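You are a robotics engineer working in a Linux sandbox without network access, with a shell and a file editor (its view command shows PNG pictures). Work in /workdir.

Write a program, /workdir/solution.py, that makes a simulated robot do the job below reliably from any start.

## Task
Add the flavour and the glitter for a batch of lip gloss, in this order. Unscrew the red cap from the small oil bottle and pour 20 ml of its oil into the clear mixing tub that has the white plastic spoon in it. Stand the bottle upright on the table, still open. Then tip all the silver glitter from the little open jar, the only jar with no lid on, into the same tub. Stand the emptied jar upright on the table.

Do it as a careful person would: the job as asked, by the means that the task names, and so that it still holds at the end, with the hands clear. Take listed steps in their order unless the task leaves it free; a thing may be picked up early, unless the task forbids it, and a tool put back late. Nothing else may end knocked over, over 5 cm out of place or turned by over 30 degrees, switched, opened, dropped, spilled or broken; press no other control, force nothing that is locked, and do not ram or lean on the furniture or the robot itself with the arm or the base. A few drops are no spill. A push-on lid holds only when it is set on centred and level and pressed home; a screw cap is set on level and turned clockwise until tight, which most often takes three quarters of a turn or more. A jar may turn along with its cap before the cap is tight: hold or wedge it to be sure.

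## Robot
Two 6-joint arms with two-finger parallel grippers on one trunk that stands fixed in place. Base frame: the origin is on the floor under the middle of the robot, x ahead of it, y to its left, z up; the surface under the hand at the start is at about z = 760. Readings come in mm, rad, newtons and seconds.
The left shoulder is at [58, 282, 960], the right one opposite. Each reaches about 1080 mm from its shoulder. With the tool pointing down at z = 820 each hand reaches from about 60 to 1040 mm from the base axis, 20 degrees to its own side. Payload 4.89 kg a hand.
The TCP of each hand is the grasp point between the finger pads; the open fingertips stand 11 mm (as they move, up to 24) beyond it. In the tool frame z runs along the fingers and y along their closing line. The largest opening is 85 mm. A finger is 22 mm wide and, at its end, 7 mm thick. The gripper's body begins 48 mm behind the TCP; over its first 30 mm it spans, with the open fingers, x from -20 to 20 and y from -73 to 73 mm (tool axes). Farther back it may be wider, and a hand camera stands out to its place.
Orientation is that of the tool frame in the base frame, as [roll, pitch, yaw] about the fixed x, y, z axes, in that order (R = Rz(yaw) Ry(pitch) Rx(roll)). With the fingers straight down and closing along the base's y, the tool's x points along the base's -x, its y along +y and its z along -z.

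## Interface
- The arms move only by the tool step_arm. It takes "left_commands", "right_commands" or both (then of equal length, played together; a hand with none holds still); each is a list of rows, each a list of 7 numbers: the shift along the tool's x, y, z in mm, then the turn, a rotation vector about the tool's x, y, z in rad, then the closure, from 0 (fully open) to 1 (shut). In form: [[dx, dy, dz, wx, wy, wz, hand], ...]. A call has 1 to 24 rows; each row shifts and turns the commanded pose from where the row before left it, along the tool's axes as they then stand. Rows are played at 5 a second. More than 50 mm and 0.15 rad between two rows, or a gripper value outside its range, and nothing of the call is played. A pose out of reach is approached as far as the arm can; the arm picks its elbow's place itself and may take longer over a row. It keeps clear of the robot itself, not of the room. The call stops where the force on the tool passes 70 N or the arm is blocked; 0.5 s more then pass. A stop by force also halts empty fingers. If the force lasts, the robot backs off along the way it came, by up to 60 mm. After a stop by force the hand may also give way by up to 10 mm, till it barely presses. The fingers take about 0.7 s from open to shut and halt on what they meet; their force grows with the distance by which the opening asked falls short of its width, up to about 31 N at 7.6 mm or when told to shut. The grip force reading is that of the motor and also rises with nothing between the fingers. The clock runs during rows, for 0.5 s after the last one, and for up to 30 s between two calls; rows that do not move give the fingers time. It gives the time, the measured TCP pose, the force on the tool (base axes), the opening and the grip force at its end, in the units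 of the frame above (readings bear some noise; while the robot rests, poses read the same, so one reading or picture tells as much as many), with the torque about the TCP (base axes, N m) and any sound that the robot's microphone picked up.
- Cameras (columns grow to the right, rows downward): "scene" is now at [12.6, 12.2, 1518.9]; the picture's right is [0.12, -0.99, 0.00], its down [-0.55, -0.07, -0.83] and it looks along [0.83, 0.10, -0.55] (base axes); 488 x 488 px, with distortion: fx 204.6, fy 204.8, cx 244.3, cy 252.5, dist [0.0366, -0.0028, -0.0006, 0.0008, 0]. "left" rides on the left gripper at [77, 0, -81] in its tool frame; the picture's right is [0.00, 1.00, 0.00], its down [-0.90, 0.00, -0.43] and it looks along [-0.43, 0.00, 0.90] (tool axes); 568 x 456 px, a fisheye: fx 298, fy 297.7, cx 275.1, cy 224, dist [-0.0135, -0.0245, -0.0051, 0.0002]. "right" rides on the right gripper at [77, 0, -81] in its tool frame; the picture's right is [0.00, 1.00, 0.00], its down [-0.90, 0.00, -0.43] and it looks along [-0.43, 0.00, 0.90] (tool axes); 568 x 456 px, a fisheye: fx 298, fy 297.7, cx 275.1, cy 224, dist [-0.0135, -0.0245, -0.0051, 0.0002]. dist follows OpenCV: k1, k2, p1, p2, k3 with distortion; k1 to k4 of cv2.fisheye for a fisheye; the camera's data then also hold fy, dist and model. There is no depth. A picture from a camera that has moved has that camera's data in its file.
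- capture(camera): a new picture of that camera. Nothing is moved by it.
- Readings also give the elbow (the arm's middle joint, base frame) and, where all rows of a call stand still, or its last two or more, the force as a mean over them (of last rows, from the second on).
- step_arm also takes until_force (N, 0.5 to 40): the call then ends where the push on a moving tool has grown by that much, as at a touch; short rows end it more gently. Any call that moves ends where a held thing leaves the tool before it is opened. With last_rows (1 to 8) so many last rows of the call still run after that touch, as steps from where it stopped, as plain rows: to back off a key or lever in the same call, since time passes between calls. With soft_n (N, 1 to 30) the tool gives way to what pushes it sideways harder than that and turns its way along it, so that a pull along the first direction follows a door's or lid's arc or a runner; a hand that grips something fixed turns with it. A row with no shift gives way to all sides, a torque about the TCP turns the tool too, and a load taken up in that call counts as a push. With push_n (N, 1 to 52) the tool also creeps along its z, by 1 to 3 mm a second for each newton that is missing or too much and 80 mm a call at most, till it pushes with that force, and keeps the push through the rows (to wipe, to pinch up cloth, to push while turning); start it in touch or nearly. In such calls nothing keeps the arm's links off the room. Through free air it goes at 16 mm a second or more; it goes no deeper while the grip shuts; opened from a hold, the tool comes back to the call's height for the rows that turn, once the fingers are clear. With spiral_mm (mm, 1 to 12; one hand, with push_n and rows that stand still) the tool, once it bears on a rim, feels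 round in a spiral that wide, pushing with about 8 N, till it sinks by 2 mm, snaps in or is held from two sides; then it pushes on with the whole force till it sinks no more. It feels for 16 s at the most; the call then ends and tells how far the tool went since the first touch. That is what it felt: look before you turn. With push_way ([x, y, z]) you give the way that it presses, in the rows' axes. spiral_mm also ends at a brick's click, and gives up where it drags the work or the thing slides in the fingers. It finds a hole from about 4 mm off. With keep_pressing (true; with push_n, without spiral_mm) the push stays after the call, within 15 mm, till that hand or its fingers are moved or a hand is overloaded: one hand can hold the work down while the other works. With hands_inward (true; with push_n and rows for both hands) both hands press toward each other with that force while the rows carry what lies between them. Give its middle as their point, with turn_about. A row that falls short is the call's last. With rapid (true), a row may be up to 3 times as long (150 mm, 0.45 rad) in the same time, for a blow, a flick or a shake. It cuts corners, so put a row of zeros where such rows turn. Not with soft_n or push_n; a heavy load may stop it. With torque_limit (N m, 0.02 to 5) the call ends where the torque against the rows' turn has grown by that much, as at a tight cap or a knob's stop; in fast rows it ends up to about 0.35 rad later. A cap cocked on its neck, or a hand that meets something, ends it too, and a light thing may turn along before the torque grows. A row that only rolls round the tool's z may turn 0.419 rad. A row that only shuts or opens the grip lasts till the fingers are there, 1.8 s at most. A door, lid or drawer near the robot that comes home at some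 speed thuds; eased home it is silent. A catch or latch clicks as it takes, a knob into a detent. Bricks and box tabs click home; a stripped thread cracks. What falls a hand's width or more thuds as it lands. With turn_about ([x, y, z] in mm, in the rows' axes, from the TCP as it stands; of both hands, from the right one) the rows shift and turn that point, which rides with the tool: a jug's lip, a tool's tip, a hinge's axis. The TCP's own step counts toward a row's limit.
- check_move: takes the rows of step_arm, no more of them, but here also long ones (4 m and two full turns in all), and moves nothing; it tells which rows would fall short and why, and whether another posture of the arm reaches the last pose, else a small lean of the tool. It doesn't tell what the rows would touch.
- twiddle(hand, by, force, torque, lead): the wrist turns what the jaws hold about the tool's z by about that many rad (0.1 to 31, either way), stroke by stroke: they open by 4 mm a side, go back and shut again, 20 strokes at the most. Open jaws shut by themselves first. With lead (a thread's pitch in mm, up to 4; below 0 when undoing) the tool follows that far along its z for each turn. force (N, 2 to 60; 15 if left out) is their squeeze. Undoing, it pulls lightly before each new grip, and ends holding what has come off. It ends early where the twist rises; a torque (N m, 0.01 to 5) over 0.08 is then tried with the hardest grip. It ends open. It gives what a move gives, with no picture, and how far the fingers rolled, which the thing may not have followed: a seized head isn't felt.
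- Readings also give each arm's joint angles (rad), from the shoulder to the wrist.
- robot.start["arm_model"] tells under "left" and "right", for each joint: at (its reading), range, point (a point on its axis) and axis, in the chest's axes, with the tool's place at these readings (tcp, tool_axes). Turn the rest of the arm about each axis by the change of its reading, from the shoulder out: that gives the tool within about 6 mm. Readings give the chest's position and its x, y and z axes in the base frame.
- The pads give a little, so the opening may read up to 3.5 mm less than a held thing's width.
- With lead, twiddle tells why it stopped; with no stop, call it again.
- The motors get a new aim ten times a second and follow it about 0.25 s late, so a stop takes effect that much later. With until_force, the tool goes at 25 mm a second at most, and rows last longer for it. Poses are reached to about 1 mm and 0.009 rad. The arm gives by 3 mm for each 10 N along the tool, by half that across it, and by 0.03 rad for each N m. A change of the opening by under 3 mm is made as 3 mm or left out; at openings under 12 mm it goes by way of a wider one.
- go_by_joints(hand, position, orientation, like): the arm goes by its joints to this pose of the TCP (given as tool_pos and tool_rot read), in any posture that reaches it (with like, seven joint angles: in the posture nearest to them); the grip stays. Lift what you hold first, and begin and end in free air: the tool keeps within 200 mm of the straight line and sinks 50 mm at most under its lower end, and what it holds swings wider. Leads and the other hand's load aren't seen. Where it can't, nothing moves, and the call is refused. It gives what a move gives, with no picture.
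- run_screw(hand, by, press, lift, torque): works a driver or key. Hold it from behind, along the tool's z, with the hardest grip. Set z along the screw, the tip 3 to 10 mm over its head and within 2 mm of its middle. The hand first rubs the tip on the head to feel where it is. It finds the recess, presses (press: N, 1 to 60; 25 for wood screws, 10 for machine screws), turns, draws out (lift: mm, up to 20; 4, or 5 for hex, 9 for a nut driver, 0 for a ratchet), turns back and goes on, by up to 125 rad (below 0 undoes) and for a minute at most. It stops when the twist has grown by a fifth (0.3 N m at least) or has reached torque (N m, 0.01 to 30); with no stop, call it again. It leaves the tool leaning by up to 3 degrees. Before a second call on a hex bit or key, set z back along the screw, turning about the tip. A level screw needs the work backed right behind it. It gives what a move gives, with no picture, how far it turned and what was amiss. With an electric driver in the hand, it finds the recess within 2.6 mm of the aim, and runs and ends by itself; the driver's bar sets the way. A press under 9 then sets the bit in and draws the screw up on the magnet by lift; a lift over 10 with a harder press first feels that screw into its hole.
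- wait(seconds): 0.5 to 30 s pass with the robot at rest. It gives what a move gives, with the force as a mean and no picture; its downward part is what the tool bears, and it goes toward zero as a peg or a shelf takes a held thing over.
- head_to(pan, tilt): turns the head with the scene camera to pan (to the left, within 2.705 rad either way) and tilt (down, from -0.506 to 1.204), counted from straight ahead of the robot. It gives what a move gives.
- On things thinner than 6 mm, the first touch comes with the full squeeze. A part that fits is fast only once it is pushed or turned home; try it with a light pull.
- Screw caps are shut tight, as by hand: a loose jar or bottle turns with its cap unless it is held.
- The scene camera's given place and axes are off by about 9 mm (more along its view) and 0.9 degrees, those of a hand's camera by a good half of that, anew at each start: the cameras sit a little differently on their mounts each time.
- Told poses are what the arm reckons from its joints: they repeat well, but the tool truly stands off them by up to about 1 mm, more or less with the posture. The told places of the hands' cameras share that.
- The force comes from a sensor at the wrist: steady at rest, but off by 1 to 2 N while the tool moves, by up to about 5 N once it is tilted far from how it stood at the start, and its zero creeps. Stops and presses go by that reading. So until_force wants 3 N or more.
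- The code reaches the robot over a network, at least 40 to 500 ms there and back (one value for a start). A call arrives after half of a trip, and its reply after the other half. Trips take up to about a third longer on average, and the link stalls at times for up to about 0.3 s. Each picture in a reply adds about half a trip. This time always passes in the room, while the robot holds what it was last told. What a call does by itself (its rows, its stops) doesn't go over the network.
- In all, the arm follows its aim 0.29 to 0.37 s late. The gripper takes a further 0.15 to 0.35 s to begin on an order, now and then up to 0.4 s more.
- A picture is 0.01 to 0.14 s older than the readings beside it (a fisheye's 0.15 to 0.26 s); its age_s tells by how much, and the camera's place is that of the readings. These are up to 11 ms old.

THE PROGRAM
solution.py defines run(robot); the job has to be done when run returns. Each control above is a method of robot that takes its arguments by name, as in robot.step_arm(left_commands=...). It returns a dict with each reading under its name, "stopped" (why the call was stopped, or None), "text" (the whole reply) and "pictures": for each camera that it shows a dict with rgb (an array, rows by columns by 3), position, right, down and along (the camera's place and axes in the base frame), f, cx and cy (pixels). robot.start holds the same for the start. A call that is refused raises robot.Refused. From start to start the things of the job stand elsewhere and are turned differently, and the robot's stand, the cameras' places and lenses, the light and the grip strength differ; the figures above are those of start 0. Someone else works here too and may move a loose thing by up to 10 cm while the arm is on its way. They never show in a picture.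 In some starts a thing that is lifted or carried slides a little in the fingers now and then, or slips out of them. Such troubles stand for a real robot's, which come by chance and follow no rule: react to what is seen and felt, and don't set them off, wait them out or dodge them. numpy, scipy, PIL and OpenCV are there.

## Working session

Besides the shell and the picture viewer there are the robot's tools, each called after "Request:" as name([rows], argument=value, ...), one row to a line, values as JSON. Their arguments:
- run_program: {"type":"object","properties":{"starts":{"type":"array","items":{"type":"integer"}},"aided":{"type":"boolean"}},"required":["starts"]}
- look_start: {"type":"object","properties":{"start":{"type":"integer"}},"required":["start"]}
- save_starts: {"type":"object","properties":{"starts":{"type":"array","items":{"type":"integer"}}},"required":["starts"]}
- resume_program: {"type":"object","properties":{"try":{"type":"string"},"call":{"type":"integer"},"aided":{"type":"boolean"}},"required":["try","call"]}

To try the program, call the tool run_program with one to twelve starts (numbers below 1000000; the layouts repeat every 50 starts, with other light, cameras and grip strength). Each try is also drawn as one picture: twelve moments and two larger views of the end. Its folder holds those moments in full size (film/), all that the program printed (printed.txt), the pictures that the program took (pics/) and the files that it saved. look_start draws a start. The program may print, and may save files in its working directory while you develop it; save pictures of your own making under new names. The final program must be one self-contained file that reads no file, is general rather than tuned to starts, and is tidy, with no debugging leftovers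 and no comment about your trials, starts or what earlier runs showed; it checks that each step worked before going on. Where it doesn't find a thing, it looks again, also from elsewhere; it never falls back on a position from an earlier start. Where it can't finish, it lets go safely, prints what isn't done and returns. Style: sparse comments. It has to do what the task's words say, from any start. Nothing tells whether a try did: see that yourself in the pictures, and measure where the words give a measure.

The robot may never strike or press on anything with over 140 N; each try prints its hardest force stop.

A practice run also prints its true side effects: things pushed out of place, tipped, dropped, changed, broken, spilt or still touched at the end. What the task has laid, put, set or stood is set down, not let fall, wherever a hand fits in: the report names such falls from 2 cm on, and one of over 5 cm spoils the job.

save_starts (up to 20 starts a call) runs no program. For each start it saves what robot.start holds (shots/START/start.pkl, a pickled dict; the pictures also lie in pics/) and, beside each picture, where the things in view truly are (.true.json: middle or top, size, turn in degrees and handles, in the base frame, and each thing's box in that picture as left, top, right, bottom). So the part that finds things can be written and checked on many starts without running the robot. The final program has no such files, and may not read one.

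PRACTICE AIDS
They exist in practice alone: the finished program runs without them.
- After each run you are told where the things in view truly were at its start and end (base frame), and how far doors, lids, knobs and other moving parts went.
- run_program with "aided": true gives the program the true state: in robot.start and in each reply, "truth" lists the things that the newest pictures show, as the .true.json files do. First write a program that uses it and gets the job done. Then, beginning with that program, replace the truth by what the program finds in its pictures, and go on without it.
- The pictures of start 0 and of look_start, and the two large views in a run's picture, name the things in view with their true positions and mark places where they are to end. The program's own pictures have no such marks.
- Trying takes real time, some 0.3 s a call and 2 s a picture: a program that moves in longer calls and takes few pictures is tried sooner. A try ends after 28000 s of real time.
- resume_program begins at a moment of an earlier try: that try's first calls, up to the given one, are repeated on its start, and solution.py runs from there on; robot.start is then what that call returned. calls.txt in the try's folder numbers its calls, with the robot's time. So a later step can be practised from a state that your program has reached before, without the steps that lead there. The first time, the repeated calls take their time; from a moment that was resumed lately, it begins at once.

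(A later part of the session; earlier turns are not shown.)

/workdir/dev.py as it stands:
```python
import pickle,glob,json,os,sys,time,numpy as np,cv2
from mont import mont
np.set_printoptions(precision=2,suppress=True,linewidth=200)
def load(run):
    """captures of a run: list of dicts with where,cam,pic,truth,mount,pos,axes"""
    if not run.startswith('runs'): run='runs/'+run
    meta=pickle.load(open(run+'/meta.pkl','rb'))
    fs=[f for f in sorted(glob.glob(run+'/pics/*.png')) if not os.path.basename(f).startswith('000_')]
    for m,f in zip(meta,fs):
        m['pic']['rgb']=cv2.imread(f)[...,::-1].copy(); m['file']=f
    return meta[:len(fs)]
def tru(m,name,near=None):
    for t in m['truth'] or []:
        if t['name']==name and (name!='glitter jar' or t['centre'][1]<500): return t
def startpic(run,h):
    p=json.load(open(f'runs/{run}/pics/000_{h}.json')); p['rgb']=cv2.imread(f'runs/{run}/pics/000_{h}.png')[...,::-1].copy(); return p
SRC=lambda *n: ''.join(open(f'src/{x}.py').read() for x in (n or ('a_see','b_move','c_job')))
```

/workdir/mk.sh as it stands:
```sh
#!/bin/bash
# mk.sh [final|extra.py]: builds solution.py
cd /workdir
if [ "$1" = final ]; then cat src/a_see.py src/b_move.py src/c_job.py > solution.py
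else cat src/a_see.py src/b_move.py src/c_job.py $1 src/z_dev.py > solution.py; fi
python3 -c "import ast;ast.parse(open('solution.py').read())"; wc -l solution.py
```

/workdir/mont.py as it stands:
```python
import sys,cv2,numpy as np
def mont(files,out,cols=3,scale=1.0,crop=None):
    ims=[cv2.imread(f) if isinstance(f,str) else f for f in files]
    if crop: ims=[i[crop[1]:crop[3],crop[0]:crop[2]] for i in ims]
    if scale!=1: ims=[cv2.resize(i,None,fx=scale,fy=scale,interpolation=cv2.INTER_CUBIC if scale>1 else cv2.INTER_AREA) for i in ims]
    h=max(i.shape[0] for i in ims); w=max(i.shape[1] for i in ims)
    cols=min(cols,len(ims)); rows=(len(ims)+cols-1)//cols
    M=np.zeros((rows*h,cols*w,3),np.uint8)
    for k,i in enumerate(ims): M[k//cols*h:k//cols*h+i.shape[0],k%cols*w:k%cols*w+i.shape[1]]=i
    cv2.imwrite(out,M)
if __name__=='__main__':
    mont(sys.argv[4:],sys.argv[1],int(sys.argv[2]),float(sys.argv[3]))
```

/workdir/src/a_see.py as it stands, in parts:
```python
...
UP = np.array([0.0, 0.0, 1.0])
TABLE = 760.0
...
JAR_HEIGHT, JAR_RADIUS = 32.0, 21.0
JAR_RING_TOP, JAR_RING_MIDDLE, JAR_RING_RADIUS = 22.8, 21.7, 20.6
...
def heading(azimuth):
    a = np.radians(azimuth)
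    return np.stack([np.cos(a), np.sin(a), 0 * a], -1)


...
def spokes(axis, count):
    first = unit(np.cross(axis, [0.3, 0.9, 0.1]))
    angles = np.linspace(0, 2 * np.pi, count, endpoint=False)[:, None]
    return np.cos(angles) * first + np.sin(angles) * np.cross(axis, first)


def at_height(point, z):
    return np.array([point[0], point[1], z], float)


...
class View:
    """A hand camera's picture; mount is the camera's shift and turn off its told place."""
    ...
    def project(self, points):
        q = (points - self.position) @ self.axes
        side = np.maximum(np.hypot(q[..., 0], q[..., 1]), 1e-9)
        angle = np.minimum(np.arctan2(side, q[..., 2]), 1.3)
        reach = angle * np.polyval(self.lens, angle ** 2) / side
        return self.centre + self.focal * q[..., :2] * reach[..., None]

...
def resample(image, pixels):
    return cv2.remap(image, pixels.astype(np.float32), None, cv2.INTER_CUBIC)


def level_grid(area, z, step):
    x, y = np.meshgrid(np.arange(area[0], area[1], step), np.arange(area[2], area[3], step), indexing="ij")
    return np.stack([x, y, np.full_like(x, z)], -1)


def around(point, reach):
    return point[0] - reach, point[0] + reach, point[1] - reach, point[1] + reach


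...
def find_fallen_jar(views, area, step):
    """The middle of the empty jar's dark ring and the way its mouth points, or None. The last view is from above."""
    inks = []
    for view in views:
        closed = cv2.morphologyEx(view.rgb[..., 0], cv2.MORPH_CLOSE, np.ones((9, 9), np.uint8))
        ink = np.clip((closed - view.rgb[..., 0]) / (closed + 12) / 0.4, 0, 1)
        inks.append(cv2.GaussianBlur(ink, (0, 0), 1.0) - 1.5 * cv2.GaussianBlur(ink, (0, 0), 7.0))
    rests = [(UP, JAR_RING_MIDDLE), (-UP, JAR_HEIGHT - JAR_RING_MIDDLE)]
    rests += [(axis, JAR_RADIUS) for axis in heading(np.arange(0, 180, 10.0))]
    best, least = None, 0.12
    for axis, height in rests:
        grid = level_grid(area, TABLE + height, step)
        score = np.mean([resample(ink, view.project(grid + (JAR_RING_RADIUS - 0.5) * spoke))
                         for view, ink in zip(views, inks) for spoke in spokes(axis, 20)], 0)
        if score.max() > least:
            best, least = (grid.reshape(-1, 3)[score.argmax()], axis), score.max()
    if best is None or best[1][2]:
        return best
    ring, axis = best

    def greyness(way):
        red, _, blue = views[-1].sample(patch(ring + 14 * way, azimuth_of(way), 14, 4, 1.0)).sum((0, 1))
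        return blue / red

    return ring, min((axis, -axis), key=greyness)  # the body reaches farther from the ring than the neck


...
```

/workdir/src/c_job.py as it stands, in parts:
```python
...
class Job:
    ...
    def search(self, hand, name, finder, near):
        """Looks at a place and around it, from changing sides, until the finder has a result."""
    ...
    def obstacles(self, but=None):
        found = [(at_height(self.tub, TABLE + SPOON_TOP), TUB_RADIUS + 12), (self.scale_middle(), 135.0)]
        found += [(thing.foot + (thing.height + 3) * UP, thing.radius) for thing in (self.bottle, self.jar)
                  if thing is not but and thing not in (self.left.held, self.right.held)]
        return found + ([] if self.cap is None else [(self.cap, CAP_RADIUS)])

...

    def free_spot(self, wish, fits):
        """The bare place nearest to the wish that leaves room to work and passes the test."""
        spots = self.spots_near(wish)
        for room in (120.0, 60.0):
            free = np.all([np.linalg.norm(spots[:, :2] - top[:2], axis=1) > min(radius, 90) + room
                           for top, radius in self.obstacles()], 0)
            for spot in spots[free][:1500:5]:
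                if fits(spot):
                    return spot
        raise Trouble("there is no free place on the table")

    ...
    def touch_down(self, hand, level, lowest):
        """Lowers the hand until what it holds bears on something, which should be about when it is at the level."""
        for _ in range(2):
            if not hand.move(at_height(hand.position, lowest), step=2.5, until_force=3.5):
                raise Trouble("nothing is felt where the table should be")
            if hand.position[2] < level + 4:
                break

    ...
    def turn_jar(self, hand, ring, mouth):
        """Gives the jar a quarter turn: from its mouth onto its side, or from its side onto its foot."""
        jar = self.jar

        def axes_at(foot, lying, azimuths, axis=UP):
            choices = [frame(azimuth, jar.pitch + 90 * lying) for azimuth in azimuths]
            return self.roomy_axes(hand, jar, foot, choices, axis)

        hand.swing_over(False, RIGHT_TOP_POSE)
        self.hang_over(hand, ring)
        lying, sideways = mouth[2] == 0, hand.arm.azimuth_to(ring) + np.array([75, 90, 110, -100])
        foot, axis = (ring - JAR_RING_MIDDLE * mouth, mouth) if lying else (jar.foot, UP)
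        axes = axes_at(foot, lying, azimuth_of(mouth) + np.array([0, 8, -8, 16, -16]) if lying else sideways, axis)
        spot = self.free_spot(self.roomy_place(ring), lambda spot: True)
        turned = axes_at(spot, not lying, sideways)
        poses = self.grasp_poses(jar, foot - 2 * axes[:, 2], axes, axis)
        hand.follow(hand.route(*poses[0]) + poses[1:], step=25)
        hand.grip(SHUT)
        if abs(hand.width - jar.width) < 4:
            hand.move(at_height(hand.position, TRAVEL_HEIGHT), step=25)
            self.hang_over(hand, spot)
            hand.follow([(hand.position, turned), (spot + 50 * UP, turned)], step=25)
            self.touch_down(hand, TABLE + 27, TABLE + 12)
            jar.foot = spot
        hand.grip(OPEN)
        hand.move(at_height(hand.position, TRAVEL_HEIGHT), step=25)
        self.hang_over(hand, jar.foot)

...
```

```bash
cd /workdir && grep "pour_glitter" runs/027_start5427/log.txt | grep -v PIC | cut -c1-130 | sed -n 4,16p; echo;  awk '/_drop/{f=1} f' runs/035_start13/log.txt | grep -v PIC | cut -c1-150 | sed -n '9,20p'; python3 - <<'E'
import glob,re
# width history of the held jar per run
for d in sorted(glob.glob('runs/02[2-8]_*/log.txt')):
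    w=[float(re.search(r' w([\d.]+) ',l)[1]) for l in open(d) if re.match(r'[\d.]+ .*r (pour_glitter|stand_jar)',l) and ' w' in l and 'PIC' not in l]
    w=[x for x in w if x<60]
    if w and (min(w)<39.2): print(d[5:-8],w)
E
```

```text
248.9 r pour_glitter>come_over_tub>take>grasp>grip n1 [669.3, 9.6, 781.4] w41.0 F[-1.9, -2.1, -1.0] 
250.6 r pour_glitter>come_over_tub>take>move n4 [669.7, 9.6, 811.7] w41.0 F[-1.7, -1.7, -1.9] 
255.4 l pour_glitter>come_over_tub>watch_tub>look_at>travel n10 [862.3, 146.0, 955.1] w85.0 F[0.0, -0.5, 0.1] 
260.8 r pour_glitter>come_over_tub>travel n18 [950.6, -58.9, 924.9] w41.0 F[-2.3, -2.1, -2.4] 
264.6 r pour_glitter>come_over_tub n11 [954.6, -66.6, 912.8] w41.0 F[-2.1, -2.1, -2.9] 
270.9 r pour_glitter n22 [955.4, -58.7, 932.4] w41.0 F[-1.9, -2.4, -2.9] 
274.2 l pour_glitter>wait n0 [862.3, 145.9, 955.0] w85.0 F[0.2, -0.4, -0.2] 
279.9 r pour_glitter n24 [950.9, -58.9, 891.9] w41.0 F[-1.9, -2.6, -1.4] 
281.0 r pour_glitter n1 [950.8, -57.7, 890.0] w41.0 F[-1.3, -2.1, -1.9] 
284.8 l pour_glitter>park>travel n10 [559.8, 429.6, 1049.3] w85.0 F[-1.9, 1.3, 0.7] 
290.1 r pour_glitter>hover>travel n20 [622.1, 28.0, 829.6] w29.9 F[-2.2, -1.3, -1.6] stopped in row 20 (right hand): the held thin
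291.4 l pour_glitter>hover>travel>wait n0 [560.9, 429.7, 1049.3] w85.0 F[-2.0, 1.5, 0.6] 
293.3 r pour_glitter>come_over_tub>take>grasp>grip n1 [622.1, 28.3, 829.9] w85.3 F[-2.3, -1.7, -1.5] 

123.9 r stand_jar>_drop>swing_over>move n2 [660.4, -330.6, 1020.0] w85.1 F[-0.4, 0.8, 0.4] 
126.0 r stand_jar>_drop>hang_over n6 [651.2, -212.4, 929.5] w85.1 F[-0.4, 0.2, 0.5] 
131.8 r stand_jar>_drop n24 [657.3, -242.2, 794.1] w85.1 F[-1.4, -0.8, 2.1] 
133.1 r stand_jar>_drop n2 [653.9, -220.4, 782.9] w85.1 F[-1.2, -0.5, 1.8] 
135.6 r stand_jar>_drop>grip n1 [653.8, -220.5, 782.8] w41.1 F[-1.3, -0.6, 2.2] 
137.1 r stand_jar>_drop>move n6 [653.4, -221.0, 881.6] w12.9 F[-1.4, 0.1, 1.6] stopped in row 5 (right hand): the held thing left the tool; the comman
138.4 l stand_jar>_drop>move>wait n0 [560.2, 430.3, 1050.0] w85.1 F[-0.5, -0.5, 2.3] 
139.4 l stand_jar>put_down>take>recover_jar>park>travel n1 [560.2, 430.3, 1050.0] w85.1 F[-0.4, -0.5, 2.3] 
140.7 r stand_jar>put_down>take>recover_jar>sight_fallen_jar>move n2 [653.5, -220.9, 929.4] w0.0 F[-0.9, -0.2, 1.6] 
142.8 r stand_jar>put_down>take>recover_jar>sight_fallen_jar>grip n1 [653.5, -221.0, 929.8] w84.7 F[-1.4, 0.0, 1.9] 
147.2 r stand_jar>put_down>take>recover_jar>sight_fallen_jar>search>look_at>travel n16 [510.2, -267.6, 1020.3] w84.7 F[-0.3, -0.6, -0.9] 
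149.5 r stand_jar>put_down>take>recover_jar>sight_fallen_jar>search>look_at>travel n4 [545.5, -324.7, 1019.4] w84.7 F[-0.4, -0.1, -0.4] 
022_start107 [40.8, 39.1, 39.1, 39.1, 39.1, 39.1, 38.9, 38.9, 38.9, 38.9]
022_start1122 [40.3, 0.0, 40.3, 40.3, 40.3, 40.3, 40.3, 40.3, 40.3, 40.3, 40.3, 40.3]
022_start1223 [40.3, 39.9, 39.9, 39.9, 39.3, 38.9, 38.9, 38.9, 38.9, 38.9]
022_start314 [40.4, 6.4, 40.0, 40.0, 40.0, 40.0, 40.0, 39.2, 39.2, 39.2, 39.2]
022_start718 [40.3, 0.0, 39.9, 0.0, 40.3, 40.3, 40.3, 40.3, 40.3, 40.3, 40.3, 40.3, 40.3, 40.3]
022_start920 [40.0, 38.9, 38.9, 38.9, 38.9, 38.9, 38.9, 38.9, 38.9, 38.9]
024_start1262 [40.7, 40.7, 40.5, 40.5, 40.5, 40.5, 38.7, 38.7, 38.7, 38.7]
024_start1374 [40.5, 40.0, 40.0, 40.0, 38.7, 38.7, 38.7, 38.7, 38.7, 38.7]
024_start2058 [40.0, 38.1, 35.9, 35.9, 35.9, 40.0, 40.0, 40.0, 40.0, 40.0, 40.0, 40.0, 40.0, 40.0, 40.0]
024_start655 [40.4, 40.4, 40.4, 40.4, 39.2, 39.2, 38.8, 38.8, 38.8, 38.8]
025_start1879 [40.0, 39.6, 34.4, 34.4, 34.4, 34.4, 34.4, 40.4, 40.4, 40.4, 39.2, 39.2, 38.0, 38.0, 38.0, 38.0, 38.0]
025_start718 [39.6, 39.6, 38.3, 38.3, 38.3, 38.3, 38.3, 38.3, 38.3]
025_start920 [40.0, 40.0, 38.1, 37.3, 37.3, 37.3, 37.3, 37.3, 37.3, 37.3]
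026_start3307 [40.4, 40.4, 40.4, 39.6, 39.6, 39.6, 38.9, 38.9, 38.9]
027_start5123 [39.9, 39.5, 16.7, 40.3, 40.3, 40.3, 39.5, 39.5, 39.5, 39.5, 39.5, 39.5]
027_start5427 [41.0, 41.0, 41.0, 41.0, 41.0, 41.0, 41.0, 29.9, 41.0, 41.0, 41.0, 41.0, 41.0, 41.0, 41.0, 41.0, 41.0, 41.0, 41.0, 41.0, 41.0, 41.0, 41.0, 41.0, 41.0, 41.0, 41.0, 41.0, 41.0, 41.0, 41.0, 41.0]
027_start6014 [40.0, 40.0, 40.0, 40.0, 40.0, 39.6, 39.6, 38.1, 38.1, 38.1]
028_start7308 [40.5, 40.5, 40.1, 40.1, 40.1, 38.8, 38.8, 38.8, 38.8, 38.8, 38.8]
028_start7620 [40.3, 39.1, 39.1, 37.9, 37.9, 37.9, 37.9, 36.7, 36.7, 36.7]
```

```bash
cd /workdir && cat > t37.py <<'E'
from dev import *
from multiprocessing import Pool
exec(SRC('a_see'))
def inks_of(views,mode):
    out=[]
    for view in views:
        red=view.rgb[...,0]
        closed = cv2.morphologyEx(red, cv2.MORPH_CLOSE, np.ones((9, 9), np.uint8))
        ink = np.clip((closed - red) / (closed + 12) / mode[0], 0, 1)
        out.append(cv2.GaussianBlur(ink, (0, 0), mode[1]) - mode[2] * cv2.GaussianBlur(ink, (0, 0), mode[3]))
    return out
def scores(views,area,step,modes):
    inks=[inks_of(views,m) for m in modes]
    rests = [(UP, JAR_RING_MIDDLE), (-UP, JAR_HEIGHT - JAR_RING_MIDDLE)]+[(axis, 19.5) for axis in heading(np.arange(0, 180, 10.0))]
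    S=np.zeros((len(modes),len(rests),*level_grid(area,0,step).shape[:2]),np.float32)
    for r,(axis,height) in enumerate(rests):
        grid=level_grid(area,TABLE+height,step)
        for k,view in enumerate(views):
            for spoke in spokes(axis,20):
                px=view.project(grid+(JAR_RING_RADIUS-0.5)*spoke).astype(np.float32)
                for m in range(len(modes)): S[m,r]+=resample(inks[m][k],px)
    return S/20/len(views),grid
MODES=[(0.4,1.0,1.5,7.0),(0.25,1.0,1.5,7.0),(0.4,1.0,1.3,10.0),(0.25,1.0,1.3,10.0),(0.3,0.7,1.5,10.0),(0.3,1.0,1.0,10.0)]
def job(a):
    run,i=a; M=load(run); m=M[i]; t=tru(m,'glitter jar')
    if t is None: return
    prev=[x for x in M[:i] if 'sight_fallen_jar' in x['where'] and 'finder' not in x['where']][-3:]
    V=[View(x['pic'],x['mount']) for x in prev+[m]]
    c=np.array(t['centre']); line=f"{run[5:]:12s} {i:3d} t{t['tilt']:<4}"
    S,g=scores(V[:3],around(c,200),2.5,MODES); near=np.linalg.norm((g-c)[...,:2],axis=-1)<30
    F,_=scores(V,around(c,20),1.0,MODES)
    for k in range(len(MODES)):
        cls=np.array([F[k,0].max(),F[k,1].max(),F[k,2:].max()]); right={0:0,180:1}.get(t['tilt'],2)
        line+=f" | {S[k][:,near].max():.2f} {S[k][:,~near].max():.2f} {cls[right]:.2f} {np.delete(cls,right).max():.2f}"
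    return line
todo=[]
for run in sorted(glob.glob('runs/031_*')+glob.glob('runs/035_*')):
    M=pickle.load(open(run+'/meta.pkl','rb'))
    todo+=[(run,i) for i,m in enumerate(M) if 'sight_fallen_jar' in m['where'] and 'finder' in m['where']]
with Pool(4) as p:
    for l in p.map(job,todo):
        if l: print(l)
E
nproc; OMP_NUM_THREADS=1 python3 t37.py
```

```text
2
031_start1    21 t96   | 0.23 0.06 0.21 0.02 | 0.24 0.05 0.22 0.01 | 0.33 0.10 0.31 0.08 | 0.37 0.10 0.36 0.09 | 0.37 0.09 0.34 0.06 | 0.43 0.14 0.42 0.14
031_start1    25 t180  | 0.28 0.02 0.26 0.08 | 0.33 0.02 0.31 0.07 | 0.36 0.06 0.35 0.14 | 0.45 0.07 0.43 0.18 | 0.44 0.05 0.42 0.14 | 0.50 0.11 0.48 0.23
031_start13   21 t0    | 0.41 0.11 0.42 0.16 | 0.42 0.13 0.43 0.17 | 0.52 0.25 0.53 0.26 | 0.55 0.24 0.56 0.28 | 0.59 0.20 0.59 0.27 | 0.61 0.38 0.62 0.34
031_start28   21 t96   | 0.18 0.08 0.21 0.02 | 0.16 0.06 0.19 0.00 | 0.31 0.19 0.34 0.09 | 0.32 0.19 0.35 0.09 | 0.30 0.15 0.33 0.06 | 0.40 0.29 0.43 0.15
031_start4    21 t0    | 0.38 0.07 0.40 0.31 | 0.40 0.06 0.42 0.34 | 0.47 0.11 0.50 0.41 | 0.52 0.12 0.54 0.47 | 0.53 0.10 0.56 0.45 | 0.56 0.17 0.59 0.51
031_start7    21 t0    | 0.37 0.06 0.40 0.19 | 0.39 0.08 0.42 0.20 | 0.46 0.09 0.50 0.28 | 0.51 0.12 0.54 0.31 | 0.53 0.11 0.56 0.30 | 0.56 0.15 0.60 0.37
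035_start1    23 t96   | 0.16 0.07 0.19 0.00 | 0.18 0.06 0.19 -0.02 | 0.27 0.11 0.29 0.06 | 0.31 0.12 0.32 0.06 | 0.29 0.11 0.29 0.03 | 0.37 0.16 0.38 0.12
035_start1    32 t96   | 0.17 0.07 0.17 0.01 | 0.18 0.06 0.18 -0.00 | 0.27 0.11 0.27 0.06 | 0.31 0.12 0.31 0.07 | 0.29 0.11 0.29 0.05 | 0.36 0.18 0.37 0.12
035_start1    36 t0    | 0.32 0.06 0.36 0.13 | 0.34 0.04 0.36 0.13 | 0.41 0.19 0.46 0.22 | 0.45 0.16 0.48 0.24 | 0.48 0.12 0.50 0.21 | 0.52 0.28 0.55 0.31
035_start13   23 t0    | 0.38 0.13 0.41 0.17 | 0.39 0.11 0.41 0.17 | 0.48 0.29 0.52 0.26 | 0.50 0.29 0.54 0.27 | 0.52 0.26 0.57 0.26 | 0.57 0.41 0.61 0.34
035_start7    23 t96   | 0.14 0.06 0.12 -0.00 | 0.16 0.08 0.12 -0.02 | 0.24 0.17 0.22 0.05 | 0.28 0.15 0.24 0.06 | 0.25 0.13 0.22 0.02 | 0.33 0.27 0.30 0.11
035_start7    25 t96   | 0.16 0.07 0.13 0.03 | 0.16 0.08 0.13 0.01 | 0.25 0.13 0.23 0.09 | 0.28 0.14 0.25 0.08 | 0.25 0.13 0.22 0.06 | 0.34 0.22 0.31 0.14
035_start7    28 t96   | 0.17 0.10 0.14 0.00 | 0.17 0.12 0.14 -0.01 | 0.26 0.21 0.24 0.06 | 0.30 0.21 0.26 0.07 | 0.27 0.18 0.24 0.04 | 0.36 0.29 0.33 0.12
035_start7    32 t180  | 0.28 0.09 0.25 0.13 | 0.30 0.05 0.29 0.12 | 0.38 0.20 0.34 0.22 | 0.43 0.18 0.41 0.24 | 0.42 0.14 0.39 0.21 | 0.49 0.30 0.46 0.30
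035_start7    36 t96   | 0.17 0.06 0.14 0.02 | 0.19 0.05 0.15 0.02 | 0.26 0.11 0.24 0.08 | 0.31 0.12 0.29 0.10 | 0.28 0.10 0.26 0.08 | 0.36 0.16 0.34 0.15
035_start7    40 t180  | 0.27 0.09 0.25 0.12 | 0.30 0.10 0.28 0.11 | 0.36 0.18 0.34 0.20 | 0.42 0.22 0.40 0.22 | 0.42 0.18 0.37 0.19 | 0.47 0.28 0.44 0.28
035_start7    44 t96   | 0.20 0.10 0.27 0.01 | 0.21 0.06 0.27 -0.02 | 0.31 0.23 0.38 0.06 | 0.35 0.20 0.41 0.06 | 0.33 0.16 0.40 0.03 | 0.41 0.32 0.48 0.12
035_start7    48 t180  | 0.24 0.10 0.21 0.08 | 0.28 0.12 0.24 0.06 | 0.33 0.20 0.29 0.14 | 0.40 0.25 0.36 0.15 | 0.39 0.21 0.34 0.14 | 0.44 0.31 0.40 0.21
035_start7    52 t96   | 0.13 0.09 0.14 0.01 | 0.14 0.11 0.16 0.00 | 0.23 0.18 0.25 0.06 | 0.28 0.23 0.30 0.07 | 0.24 0.20 0.26 0.04 | 0.33 0.29 0.35 0.12
035_start7    56 t0    | 0.34 0.11 0.38 0.16 | 0.34 0.06 0.38 0.16 | 0.43 0.23 0.48 0.25 | 0.46 0.20 0.51 0.27 | 0.48 0.16 0.54 0.24 | 0.53 0.33 0.58 0.33
035_start9    23 t96   | 0.18 0.08 0.15 0.01 | 0.20 0.07 0.18 -0.00 | 0.27 0.21 0.25 0.06 | 0.32 0.19 0.30 0.06 | 0.29 0.15 0.26 0.04 | 0.36 0.31 0.34 0.11
035_start9    27 t180  | 0.22 0.06 0.21 0.09 | 0.30 0.07 0.30 0.11 | 0.29 0.11 0.28 0.15 | 0.41 0.15 0.41 0.21 | 0.38 0.12 0.37 0.17 | 0.42 0.19 0.41 0.24
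035_start9    31 t96   | 0.15 0.08 0.15 0.01 | 0.18 0.07 0.18 -0.00 | 0.24 0.19 0.25 0.06 | 0.31 0.18 0.31 0.07 | 0.27 0.13 0.27 0.04 | 0.35 0.30 0.36 0.11
035_start9    35 t0    | 0.30 0.09 0.31 0.22 | 0.35 0.12 0.34 0.26 | 0.39 0.17 0.41 0.32 | 0.47 0.24 0.47 0.38 | 0.47 0.19 0.46 0.35 | 0.52 0.28 0.53 0.43
```

```bash
cd /workdir && python3 - <<'E'
def rep(a,b,n=1):
    global s
    assert s.count(a)==n,(a,s.count(a))
    s=s.replace(a,b)
s=open('src/a_see.py').read()
rep("(closed + 12) / 0.4, 0, 1)","(closed + 12) / 0.25, 0, 1)")
rep("- 1.5 * cv2.GaussianBlur(ink, (0, 0), 7.0))","- 1.3 * cv2.GaussianBlur(ink, (0, 0), 10.0))")
rep("best, least = None, 0.12\n","best, least = None, 0.19\n")
rep("[(axis, JAR_RADIUS) for axis","[(axis, JAR_RADIUS - 1.5) for axis")
open('src/a_see.py','w').write(s)
s=open('src/c_job.py').read()
rep("def free_spot(self, wish, fits):","def free_spot(self, wish, fits, but=None):")
rep("for top, radius in self.obstacles()], 0)","for top, radius in self.obstacles(but)], 0)")
rep("lambda spot: True)","lambda spot: True, but=jar)")
rep("foot, axis = (ring - JAR_RING_MIDDLE * mouth, mouth) if lying","foot, axis = (at_height(ring - 26 * mouth, TABLE + JAR_RADIUS), mouth) if lying")
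rep("self.touch_down(hand, TABLE + 27, TABLE + 12)","self.touch_down(hand, TABLE + 27, TABLE + 10)")
open('src/c_job.py','w').write(s)
E
./mk.sh x_drop.py; awk 'length>120' src/[abc]*.py; sed -n '/The emptied jar after/,/# The cap/p' src/c_job.py
```

```text
1370 solution.py
    # The emptied jar after a fall

    def sight_fallen_jar(self, hand, near):
        views = []

        def finder(view):
            views.append(view)
            found = find_fallen_jar(views[-3:], around(near, 50 * len(views)), 2.5) if len(views) > 2 else None
            if found is not None:
                above = self.look_at(hand, found[0], 0, 60.0, (50, 40) if hand.camera_above else (90, 75))
                found = find_fallen_jar(views[-3:] + [above], around(found[0], 25), 1.0)
            return found

        hand.move(at_height(hand.position, max(hand.position[2], TRAVEL_HEIGHT)))
        hand.grip(OPEN)
        return self.search(hand, "fallen jar", finder, near)

    def hang_over(self, hand, place):
        hand.follow(hand.route(at_height(place, TRAVEL_HEIGHT), frame(hand.arm.azimuth_to(place), 90, False)), step=25)

    def turn_jar(self, hand, ring, mouth):
        """Gives the jar a quarter turn: from its mouth onto its side, or from its side onto its foot."""
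        jar = self.jar

        def axes_at(foot, lying, azimuths, axis=UP):
            choices = [frame(azimuth, jar.pitch + 90 * lying) for azimuth in azimuths]
            return self.roomy_axes(hand, jar, foot, choices, axis)

        hand.swing_over(False, RIGHT_TOP_POSE)
        self.hang_over(hand, ring)
        lying, sideways = mouth[2] == 0, hand.arm.azimuth_to(ring) + np.array([75, 90, 110, -100])
        foot, axis = (at_height(ring - 26 * mouth, TABLE + JAR_RADIUS), mouth) if lying else (jar.foot, UP)
        axes = axes_at(foot, lying, azimuth_of(mouth) + np.array([0, 8, -8, 16, -16]) if lying else sideways, axis)
        spot = self.free_spot(self.roomy_place(ring), lambda spot: True, but=jar)
        turned = axes_at(spot, not lying, sideways)
        poses = self.grasp_poses(jar, foot - 2 * axes[:, 2], axes, axis)
        hand.follow(hand.route(*poses[0]) + poses[1:], step=25)
        hand.grip(SHUT)
        if abs(hand.width - jar.width) < 4:
            hand.move(at_height(hand.position, TRAVEL_HEIGHT), step=25)
            self.hang_over(hand, spot)
            hand.follow([(hand.position, turned), (spot + 50 * UP, turned)], step=25)
            self.touch_down(hand, TABLE + 27, TABLE + 10)
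            jar.foot = spot
        hand.grip(OPEN)
        hand.move(at_height(hand.position, TRAVEL_HEIGHT), step=25)
        self.hang_over(hand, jar.foot)

    def recover_jar(self, hand):
        """Finds the jar where the hand has lost it, and sets it upright if need be."""
        jar = self.jar
        jar.foot = at_height(hand.position, TABLE)
        self.park(self.left)
        for _ in range(6):
            ring, mouth = self.sight_fallen_jar(hand, jar.foot)
            jar.foot = at_height(ring, TABLE)
            if mouth[2] > 0:
                hand.swing_over(True, RIGHT_TOP_POSE)
                return
            self.turn_jar(hand, ring, mouth)
        raise Trouble("the jar can't be set upright")

    # The cap
```

Request:
run_program(starts=[7,13,28,19,3,36], aided=true)

```text
start 7: the program ran to its end; ended at 304 s after 165 calls; force stops 0; side effects: none; picture: runs/036_start7/film.png
truly, at the start (base frame, mm): cherry oil bottle middle [698.0, 225.0, 806.0], turned -10.0 degrees; mixing tub middle [960.0, 50.0, 799.0], turned -76.0 degrees; work table top [975.0, 0.0, 760.0], turned -90.0 degrees; glitter jar middle [713.0, -207.0, 776.0], turned -77.0 degrees; lid middle [698.0, 225.0, 849.0], turned -10.0 degrees; kitchen scale tare button middle [874.0, 405.0, 779.0], slid to -0.0 (shut 0.0, open 2.0); lid middle [700.0, -300.0, 764.0], turned -90.0 degrees
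truly, at the end (base frame, mm): cherry oil bottle middle [698.0, 225.0, 806.0], turned -10.0 degrees; mixing tub middle [960.0, 50.0, 799.0], turned -76.0 degrees; work table top [975.0, 0.0, 760.0], turned -90.0 degrees; glitter jar middle [693.0, -57.0, 776.0], turned -69.0 degrees; lid middle [698.0, 225.0, 849.0], turned -10.0 degrees; lid middle [700.0, -300.0, 764.0], turned -90.0 degrees; kitchen scale tare button middle [874.0, 405.0, 779.0], slid to -0.0 (shut 0.0, open 2.0); pigment pouch middle [908.0, -488.0, 763.0], turned -93.0 degrees
truly, parts that move: kitchen scale tare button slides from 0 (shut) to 2 (open) mm: -0 at the start, -0 to -0 on the way, -0 at the end; blue pouch zip turns from 0 (shut) to 70 (open) degrees: -0 at the start, -0 to -0 on the way, -0 at the end; alcohol spray trigger turns from 0 (shut) to 20 (open) degrees: -0 at the start, -0 to -0 on the way, -0 at the end; red pouch zip turns from 0 (shut) to 70 (open) degrees: -0 at the start, -0 to -0 on the way, -0 at the end; purple pouch zip turns from 0 (shut) to 70 (open) degrees: -0 at the start, -0 to -0 on the way, -0 at the end
fake: lying d 114.11845886158346 mouth 142.3839121134147 at [668.899 -92.561 760.   ]
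Trying again: the right hand's hold gave way.
Done.
t 303.5 weights None None tilt None

start 13: the program ran to its end; ended at 288 s after 165 calls; force stops 0; side effects: none; picture: runs/036_start13/film.png
truly, at the start (base frame, mm): cherry oil bottle middle [588.0, 161.0, 806.0], turned 128.0 degrees; mixing tub middle [910.0, 0.0, 799.0], turned -76.0 degrees; work table top [925.0, -50.0, 760.0], turned -90.0 degrees; glitter jar middle [715.0, -239.0, 776.0], turned -55.0 degrees; lid middle [588.0, 161.0, 849.0], turned 128.0 degrees; lid middle [650.0, -350.0, 764.0], turned -90.0 degrees; pigment pouch middle [861.0, -431.0, 763.0], turned -86.0 degrees
truly, at the end (base frame, mm): cherry oil bottle middle [588.0, 161.0, 806.0], turned 128.0 degrees; mixing tub middle [910.0, 0.0, 799.0], turned -76.0 degrees; work table top [925.0, -50.0, 760.0], turned -90.0 degrees; glitter jar middle [645.0, -232.0, 776.0], turned -133.0 degrees; lid middle [650.0, -350.0, 764.0], turned -90.0 degrees; lid middle [588.0, 161.0, 849.0], turned 128.0 degrees; kitchen scale tare button middle [824.0, 355.0, 779.0], slid to -0.0 (shut 0.0, open 2.0); pigment pouch middle [861.0, -431.0, 763.0], turned -86.0 degrees; pigment pouch middle [858.0, -538.0, 763.0], turned -93.0 degrees; glitter jar middle [830.0, 650.0, 776.0], turned -87.0 degrees; red pouch zip middle [902.0, -428.0, 763.0], turned to -0.0 degrees (shut 0.0, open 70.0); kitchen scale middle [910.0, 410.0, 769.0], turned -90.0 degrees
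truly, parts that move: kitchen scale tare button slides from 0 (shut) to 2 (open) mm: -0 at the start, -0 to -0 on the way, -0 at the end; blue pouch zip turns from 0 (shut) to 70 (open) degrees: -0 at the start, -0 to -0 on the way, -0 at the end; red pouch zip turns from 0 (shut) to 70 (open) degrees: -0 at the start, -0 to -0 on the way, -0 at the end; purple pouch zip turns from 0 (shut) to 70 (open) degrees: -0 at the start, -0 to -0 on the way, -0 at the end; alcohol spray trigger turns from 0 (shut) to 20 (open) degrees: -0 at the start, -0 to -0 on the way, -0 at the end
fake: lying d 169.50495044908018 mouth 185.45346073460883 at [ 662.881 -247.813  760.   ]
Trying again: fake.
Done.
t 287.6 weights None None tilt None

start 28: the program ran to its end; ended at 263 s after 150 calls; force stops 0; side effects: none; picture: runs/036_start28/film.png
truly, at the start (base frame, mm): cherry oil bottle middle [786.0, 75.0, 806.0], turned -63.0 degrees; mixing tub middle [960.0, -50.0, 799.0], turned -76.0 degrees; work table top [975.0, -100.0, 760.0], turned -90.0 degrees; glitter jar middle [706.0, -96.0, 776.0], turned -29.0 degrees; lid middle [700.0, -400.0, 764.0], turned -90.0 degrees; lid middle [786.0, 75.0, 849.0], turned -63.0 degrees
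truly, at the end (base frame, mm): cherry oil bottle middle [786.0, 75.0, 806.0], turned -63.0 degrees; mixing tub middle [960.0, -50.0, 799.0], turned -76.0 degrees; work table top [975.0, -100.0, 760.0], turned -90.0 degrees; glitter jar middle [663.0, -125.0, 776.0], turned -44.0 degrees; lid middle [700.0, -400.0, 764.0], turned -90.0 degrees; kitchen scale tare button middle [874.0, 305.0, 779.0], slid to -0.0 (shut 0.0, open 2.0); lid middle [880.0, 600.0, 791.0], turned -87.0 degrees
truly, parts that move: kitchen scale tare button slides from 0 (shut) to 2 (open) mm: -0 at the start, -0 to -0 on the way, -0 at the end; blue pouch zip turns from 0 (shut) to 70 (open) degrees: -0 at the start, -0 to -0 on the way, -0 at the end; red pouch zip turns from 0 (shut) to 70 (open) degrees: -0 at the start, -0 to -0 on the way, -0 at the end
fake: lying d 66.78812093167187 mouth 96.20851177519624 at [629.078 -98.974 760.   ]
Trying again: fake.
Done.
t 262.9 weights None None tilt None

start 19: the program ran to its end; ended at 362 s after 202 calls; force stops 0; side effects: none; picture: runs/036_start19/film.png
truly, at the start (base frame, mm): cherry oil bottle middle [597.0, -127.0, 806.0], turned -99.0 degrees; mixing tub middle [910.0, -50.0, 799.0], turned -76.0 degrees; work table top [925.0, -100.0, 760.0], turned -90.0 degrees; glitter jar middle [719.0, -250.0, 776.0], turned -174.0 degrees; lid middle [597.0, -127.0, 849.0], turned -99.0 degrees
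truly, at the end (base frame, mm): cherry oil bottle middle [597.0, -127.0, 806.0], turned -99.0 degrees; mixing tub middle [910.0, -50.0, 799.0], turned -76.0 degrees; work table top [925.0, -100.0, 760.0], turned -90.0 degrees; glitter jar middle [658.0, -255.0, 776.0], turned -68.0 degrees; lid middle [650.0, -400.0, 764.0], turned -90.0 degrees; lid middle [597.0, -127.0, 849.0], turned -99.0 degrees; kitchen scale tare button middle [824.0, 305.0, 779.0], slid to -0.0 (shut 0.0, open 2.0); lid middle [830.0, 600.0, 791.0], turned -87.0 degrees; pigment pouch middle [861.0, -481.0, 763.0], turned -86.0 degrees; glitter jar middle [830.0, 600.0, 776.0], turned -87.0 degrees; pigment pouch middle [858.0, -588.0, 763.0], turned -93.0 degrees; lid middle [940.0, 560.0, 849.0], turned -81.0 degrees; red pouch zip middle [902.0, -478.0, 763.0], turned to -0.0 degrees (shut 0.0, open 70.0)
truly, parts that move: kitchen scale tare button slides from 0 (shut) to 2 (open) mm: -0 at the start, -0 to -0 on the way, -0 at the end; blue pouch zip turns from 0 (shut) to 70 (open) degrees: -0 at the start, -0 to -0 on the way, -0 at the end; purple pouch zip turns from 0 (shut) to 70 (open) degrees: -0 at the start, -0 to -0 on the way, -0 at the end; red pouch zip turns from 0 (shut) to 70 (open) degrees: -0 at the start, -0 to -0 on the way, -0 at the end
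fake: upside down d 90 mouth 103.45935634349024 at [ 654.6   -277.695  760.   ]
Trying again: fake.
Trying again: the right hand's hold gave way.
Done.
t 361.9 weights None None tilt None

start 3: the program ran to its end; ended at 47 s after 25 calls; force stops 0; side effects: none; picture: runs/036_start3/film.png
truly, at the start (base frame, mm): cherry oil bottle middle [767.0, 382.0, 806.0], turned 177.0 degrees; mixing tub middle [910.0, 50.0, 799.0], turned -76.0 degrees; work table top [925.0, 0.0, 760.0], turned -90.0 degrees; glitter jar middle [667.0, -9.0, 776.0], turned 123.0 degrees; lid middle [650.0, -300.0, 764.0], turned -90.0 degrees; lid middle [767.0, 382.0, 849.0], turned 177.0 degrees
truly, at the end (base frame, mm): cherry oil bottle middle [767.0, 382.0, 806.0], turned 177.0 degrees; mixing tub middle [910.0, 50.0, 799.0], turned -76.0 degrees; work table top [925.0, 0.0, 760.0], turned -90.0 degrees; glitter jar middle [667.0, -9.0, 776.0], turned 123.0 degrees; lid middle [767.0, 382.0, 849.0], turned 177.0 degrees; lid middle [650.0, -300.0, 764.0], turned -90.0 degrees; kitchen scale tare button middle [824.0, 405.0, 779.0], slid to -0.0 (shut 0.0, open 2.0); pigment pouch middle [858.0, -488.0, 763.0], turned -93.0 degrees; pigment pouch middle [861.0, -381.0, 763.0], turned -86.0 degrees; kitchen scale middle [910.0, 460.0, 769.0], turned -90.0 degrees; purple pouch zip middle [900.0, -490.0, 763.0], turned to -0.0 degrees (shut 0.0, open 70.0)
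truly, parts that move: kitchen scale tare button slides from 0 (shut) to 2 (open) mm: -0 at the start, -0 to -0 on the way, -0 at the end; blue pouch zip turns from 0 (shut) to 70 (open) degrees: -0 at the start, -0 to -0 on the way, -0 at the end; purple pouch zip turns from 0 (shut) to 70 (open) degrees: -0 at the start, -0 to -0 on the way, -0 at the end; red pouch zip turns from 0 (shut) to 70 (open) degrees: -0 at the start, -0 to -0 on the way, -0 at the end
Stopped: the right arm fell short of its goal. Not done: unscrew the cap, pour 20 ml of oil, stand the bottle on the table, tip in the glitter, stand the jar on the table.
t 46.5 weights None None tilt None

start 36: the program ran to its end; ended at 284 s after 148 calls; force stops 0; side effects: none; picture: runs/036_start36/film.png
truly, at the start (base frame, mm): cherry oil bottle middle [669.0, 130.0, 806.0], turned -50.0 degrees; mixing tub middle [910.0, 50.0, 799.0], turned -76.0 degrees; work table top [925.0, 0.0, 760.0], turned -90.0 degrees; glitter jar middle [740.0, -108.0, 776.0], turned 93.0 degrees; lid middle [650.0, -300.0, 764.0], turned -90.0 degrees; lid middle [669.0, 130.0, 849.0], turned -50.0 degrees
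truly, at the end (base frame, mm): cherry oil bottle middle [669.0, 130.0, 806.0], turned -50.0 degrees; mixing tub middle [910.0, 50.0, 799.0], turned -76.0 degrees; work table top [925.0, 0.0, 760.0], turned -90.0 degrees; glitter jar middle [638.0, -87.0, 776.0], turned 89.0 degrees; lid middle [650.0, -300.0, 764.0], turned -90.0 degrees; lid middle [669.0, 130.0, 849.0], turned -50.0 degrees; kitchen scale tare button middle [824.0, 405.0, 779.0], slid to -0.0 (shut 0.0, open 2.0); pigment pouch middle [858.0, -488.0, 763.0], turned -93.0 degrees; pigment pouch middle [861.0, -381.0, 763.0], turned -86.0 degrees; kitchen scale middle [910.0, 460.0, 769.0], turned -90.0 degrees; purple pouch zip middle [900.0, -490.0, 763.0], turned to -0.0 degrees (shut 0.0, open 70.0)
truly, parts that move: kitchen scale tare button slides from 0 (shut) to 2 (open) mm: -0 at the start, -0 to -0 on the way, -0 at the end; blue pouch zip turns from 0 (shut) to 70 (open) degrees: -0 at the start, -0 to -0 on the way, -0 at the end; red pouch zip turns from 0 (shut) to 70 (open) degrees: -0 at the start, -0 to -0 on the way, -0 at the end; alcohol spray trigger turns from 0 (shut) to 20 (open) degrees: -0 at the start, -0 to -0 on the way, -0 at the end; purple pouch zip turns from 0 (shut) to 70 (open) degrees: -0 at the start, -0 to -0 on the way, -0 at the end
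fake: lying d 305.4890758758846 mouth 334.68107516413636 at [ 623.322 -105.173  760.   ]
Trying again: fake.
Done.
t 283.8 weights None None tilt None
```

```bash
cd /workdir && ls && wc -l src/*.py && cat mk.sh
```

```text
am.py
ana.py
bak
body.py
cam0.py
dev.py
inlog.sh
lib0.py
mk.sh
mont.py
pics
rect0.py
runs
shots
solution.py
src
start0
t1.py
t10.py
t11.py
t12.py
t13.py
t14.py
t15.py
t16.py
t17.py
t18.py
t19.py
t2.py
t20.py
t21.py
t22.py
t23.py
t24.py
t25.py
t26.pkl
t26.py
t27.py
t28.py
t29.py
t3.py
t30.pkl
t30.py
t31.py
t32.pkl
t32.py
t33.py
t34.py
t35.py
t36.py
t37.py
t4.py
t5.py
t6.py
t7.py
t8.py
t9.py
tr.py
x_drop.py
x_fake.py
x_fake2.py
x_gentle.py
x_probe.py
  433 src/a_see.py
  229 src/b_move.py
  623 src/c_job.py
   46 src/z_dev.py
 1331 total
#!/bin/bash
# mk.sh [final|extra.py]: builds solution.py
cd /workdir
if [ "$1" = final ]; then cat src/a_see.py src/b_move.py src/c_job.py > solution.py
else cat src/a_see.py src/b_move.py src/c_job.py $1 src/z_dev.py > solution.py; fi
python3 -c "import ast;ast.parse(open('solution.py').read())"; wc -l solution.py
```

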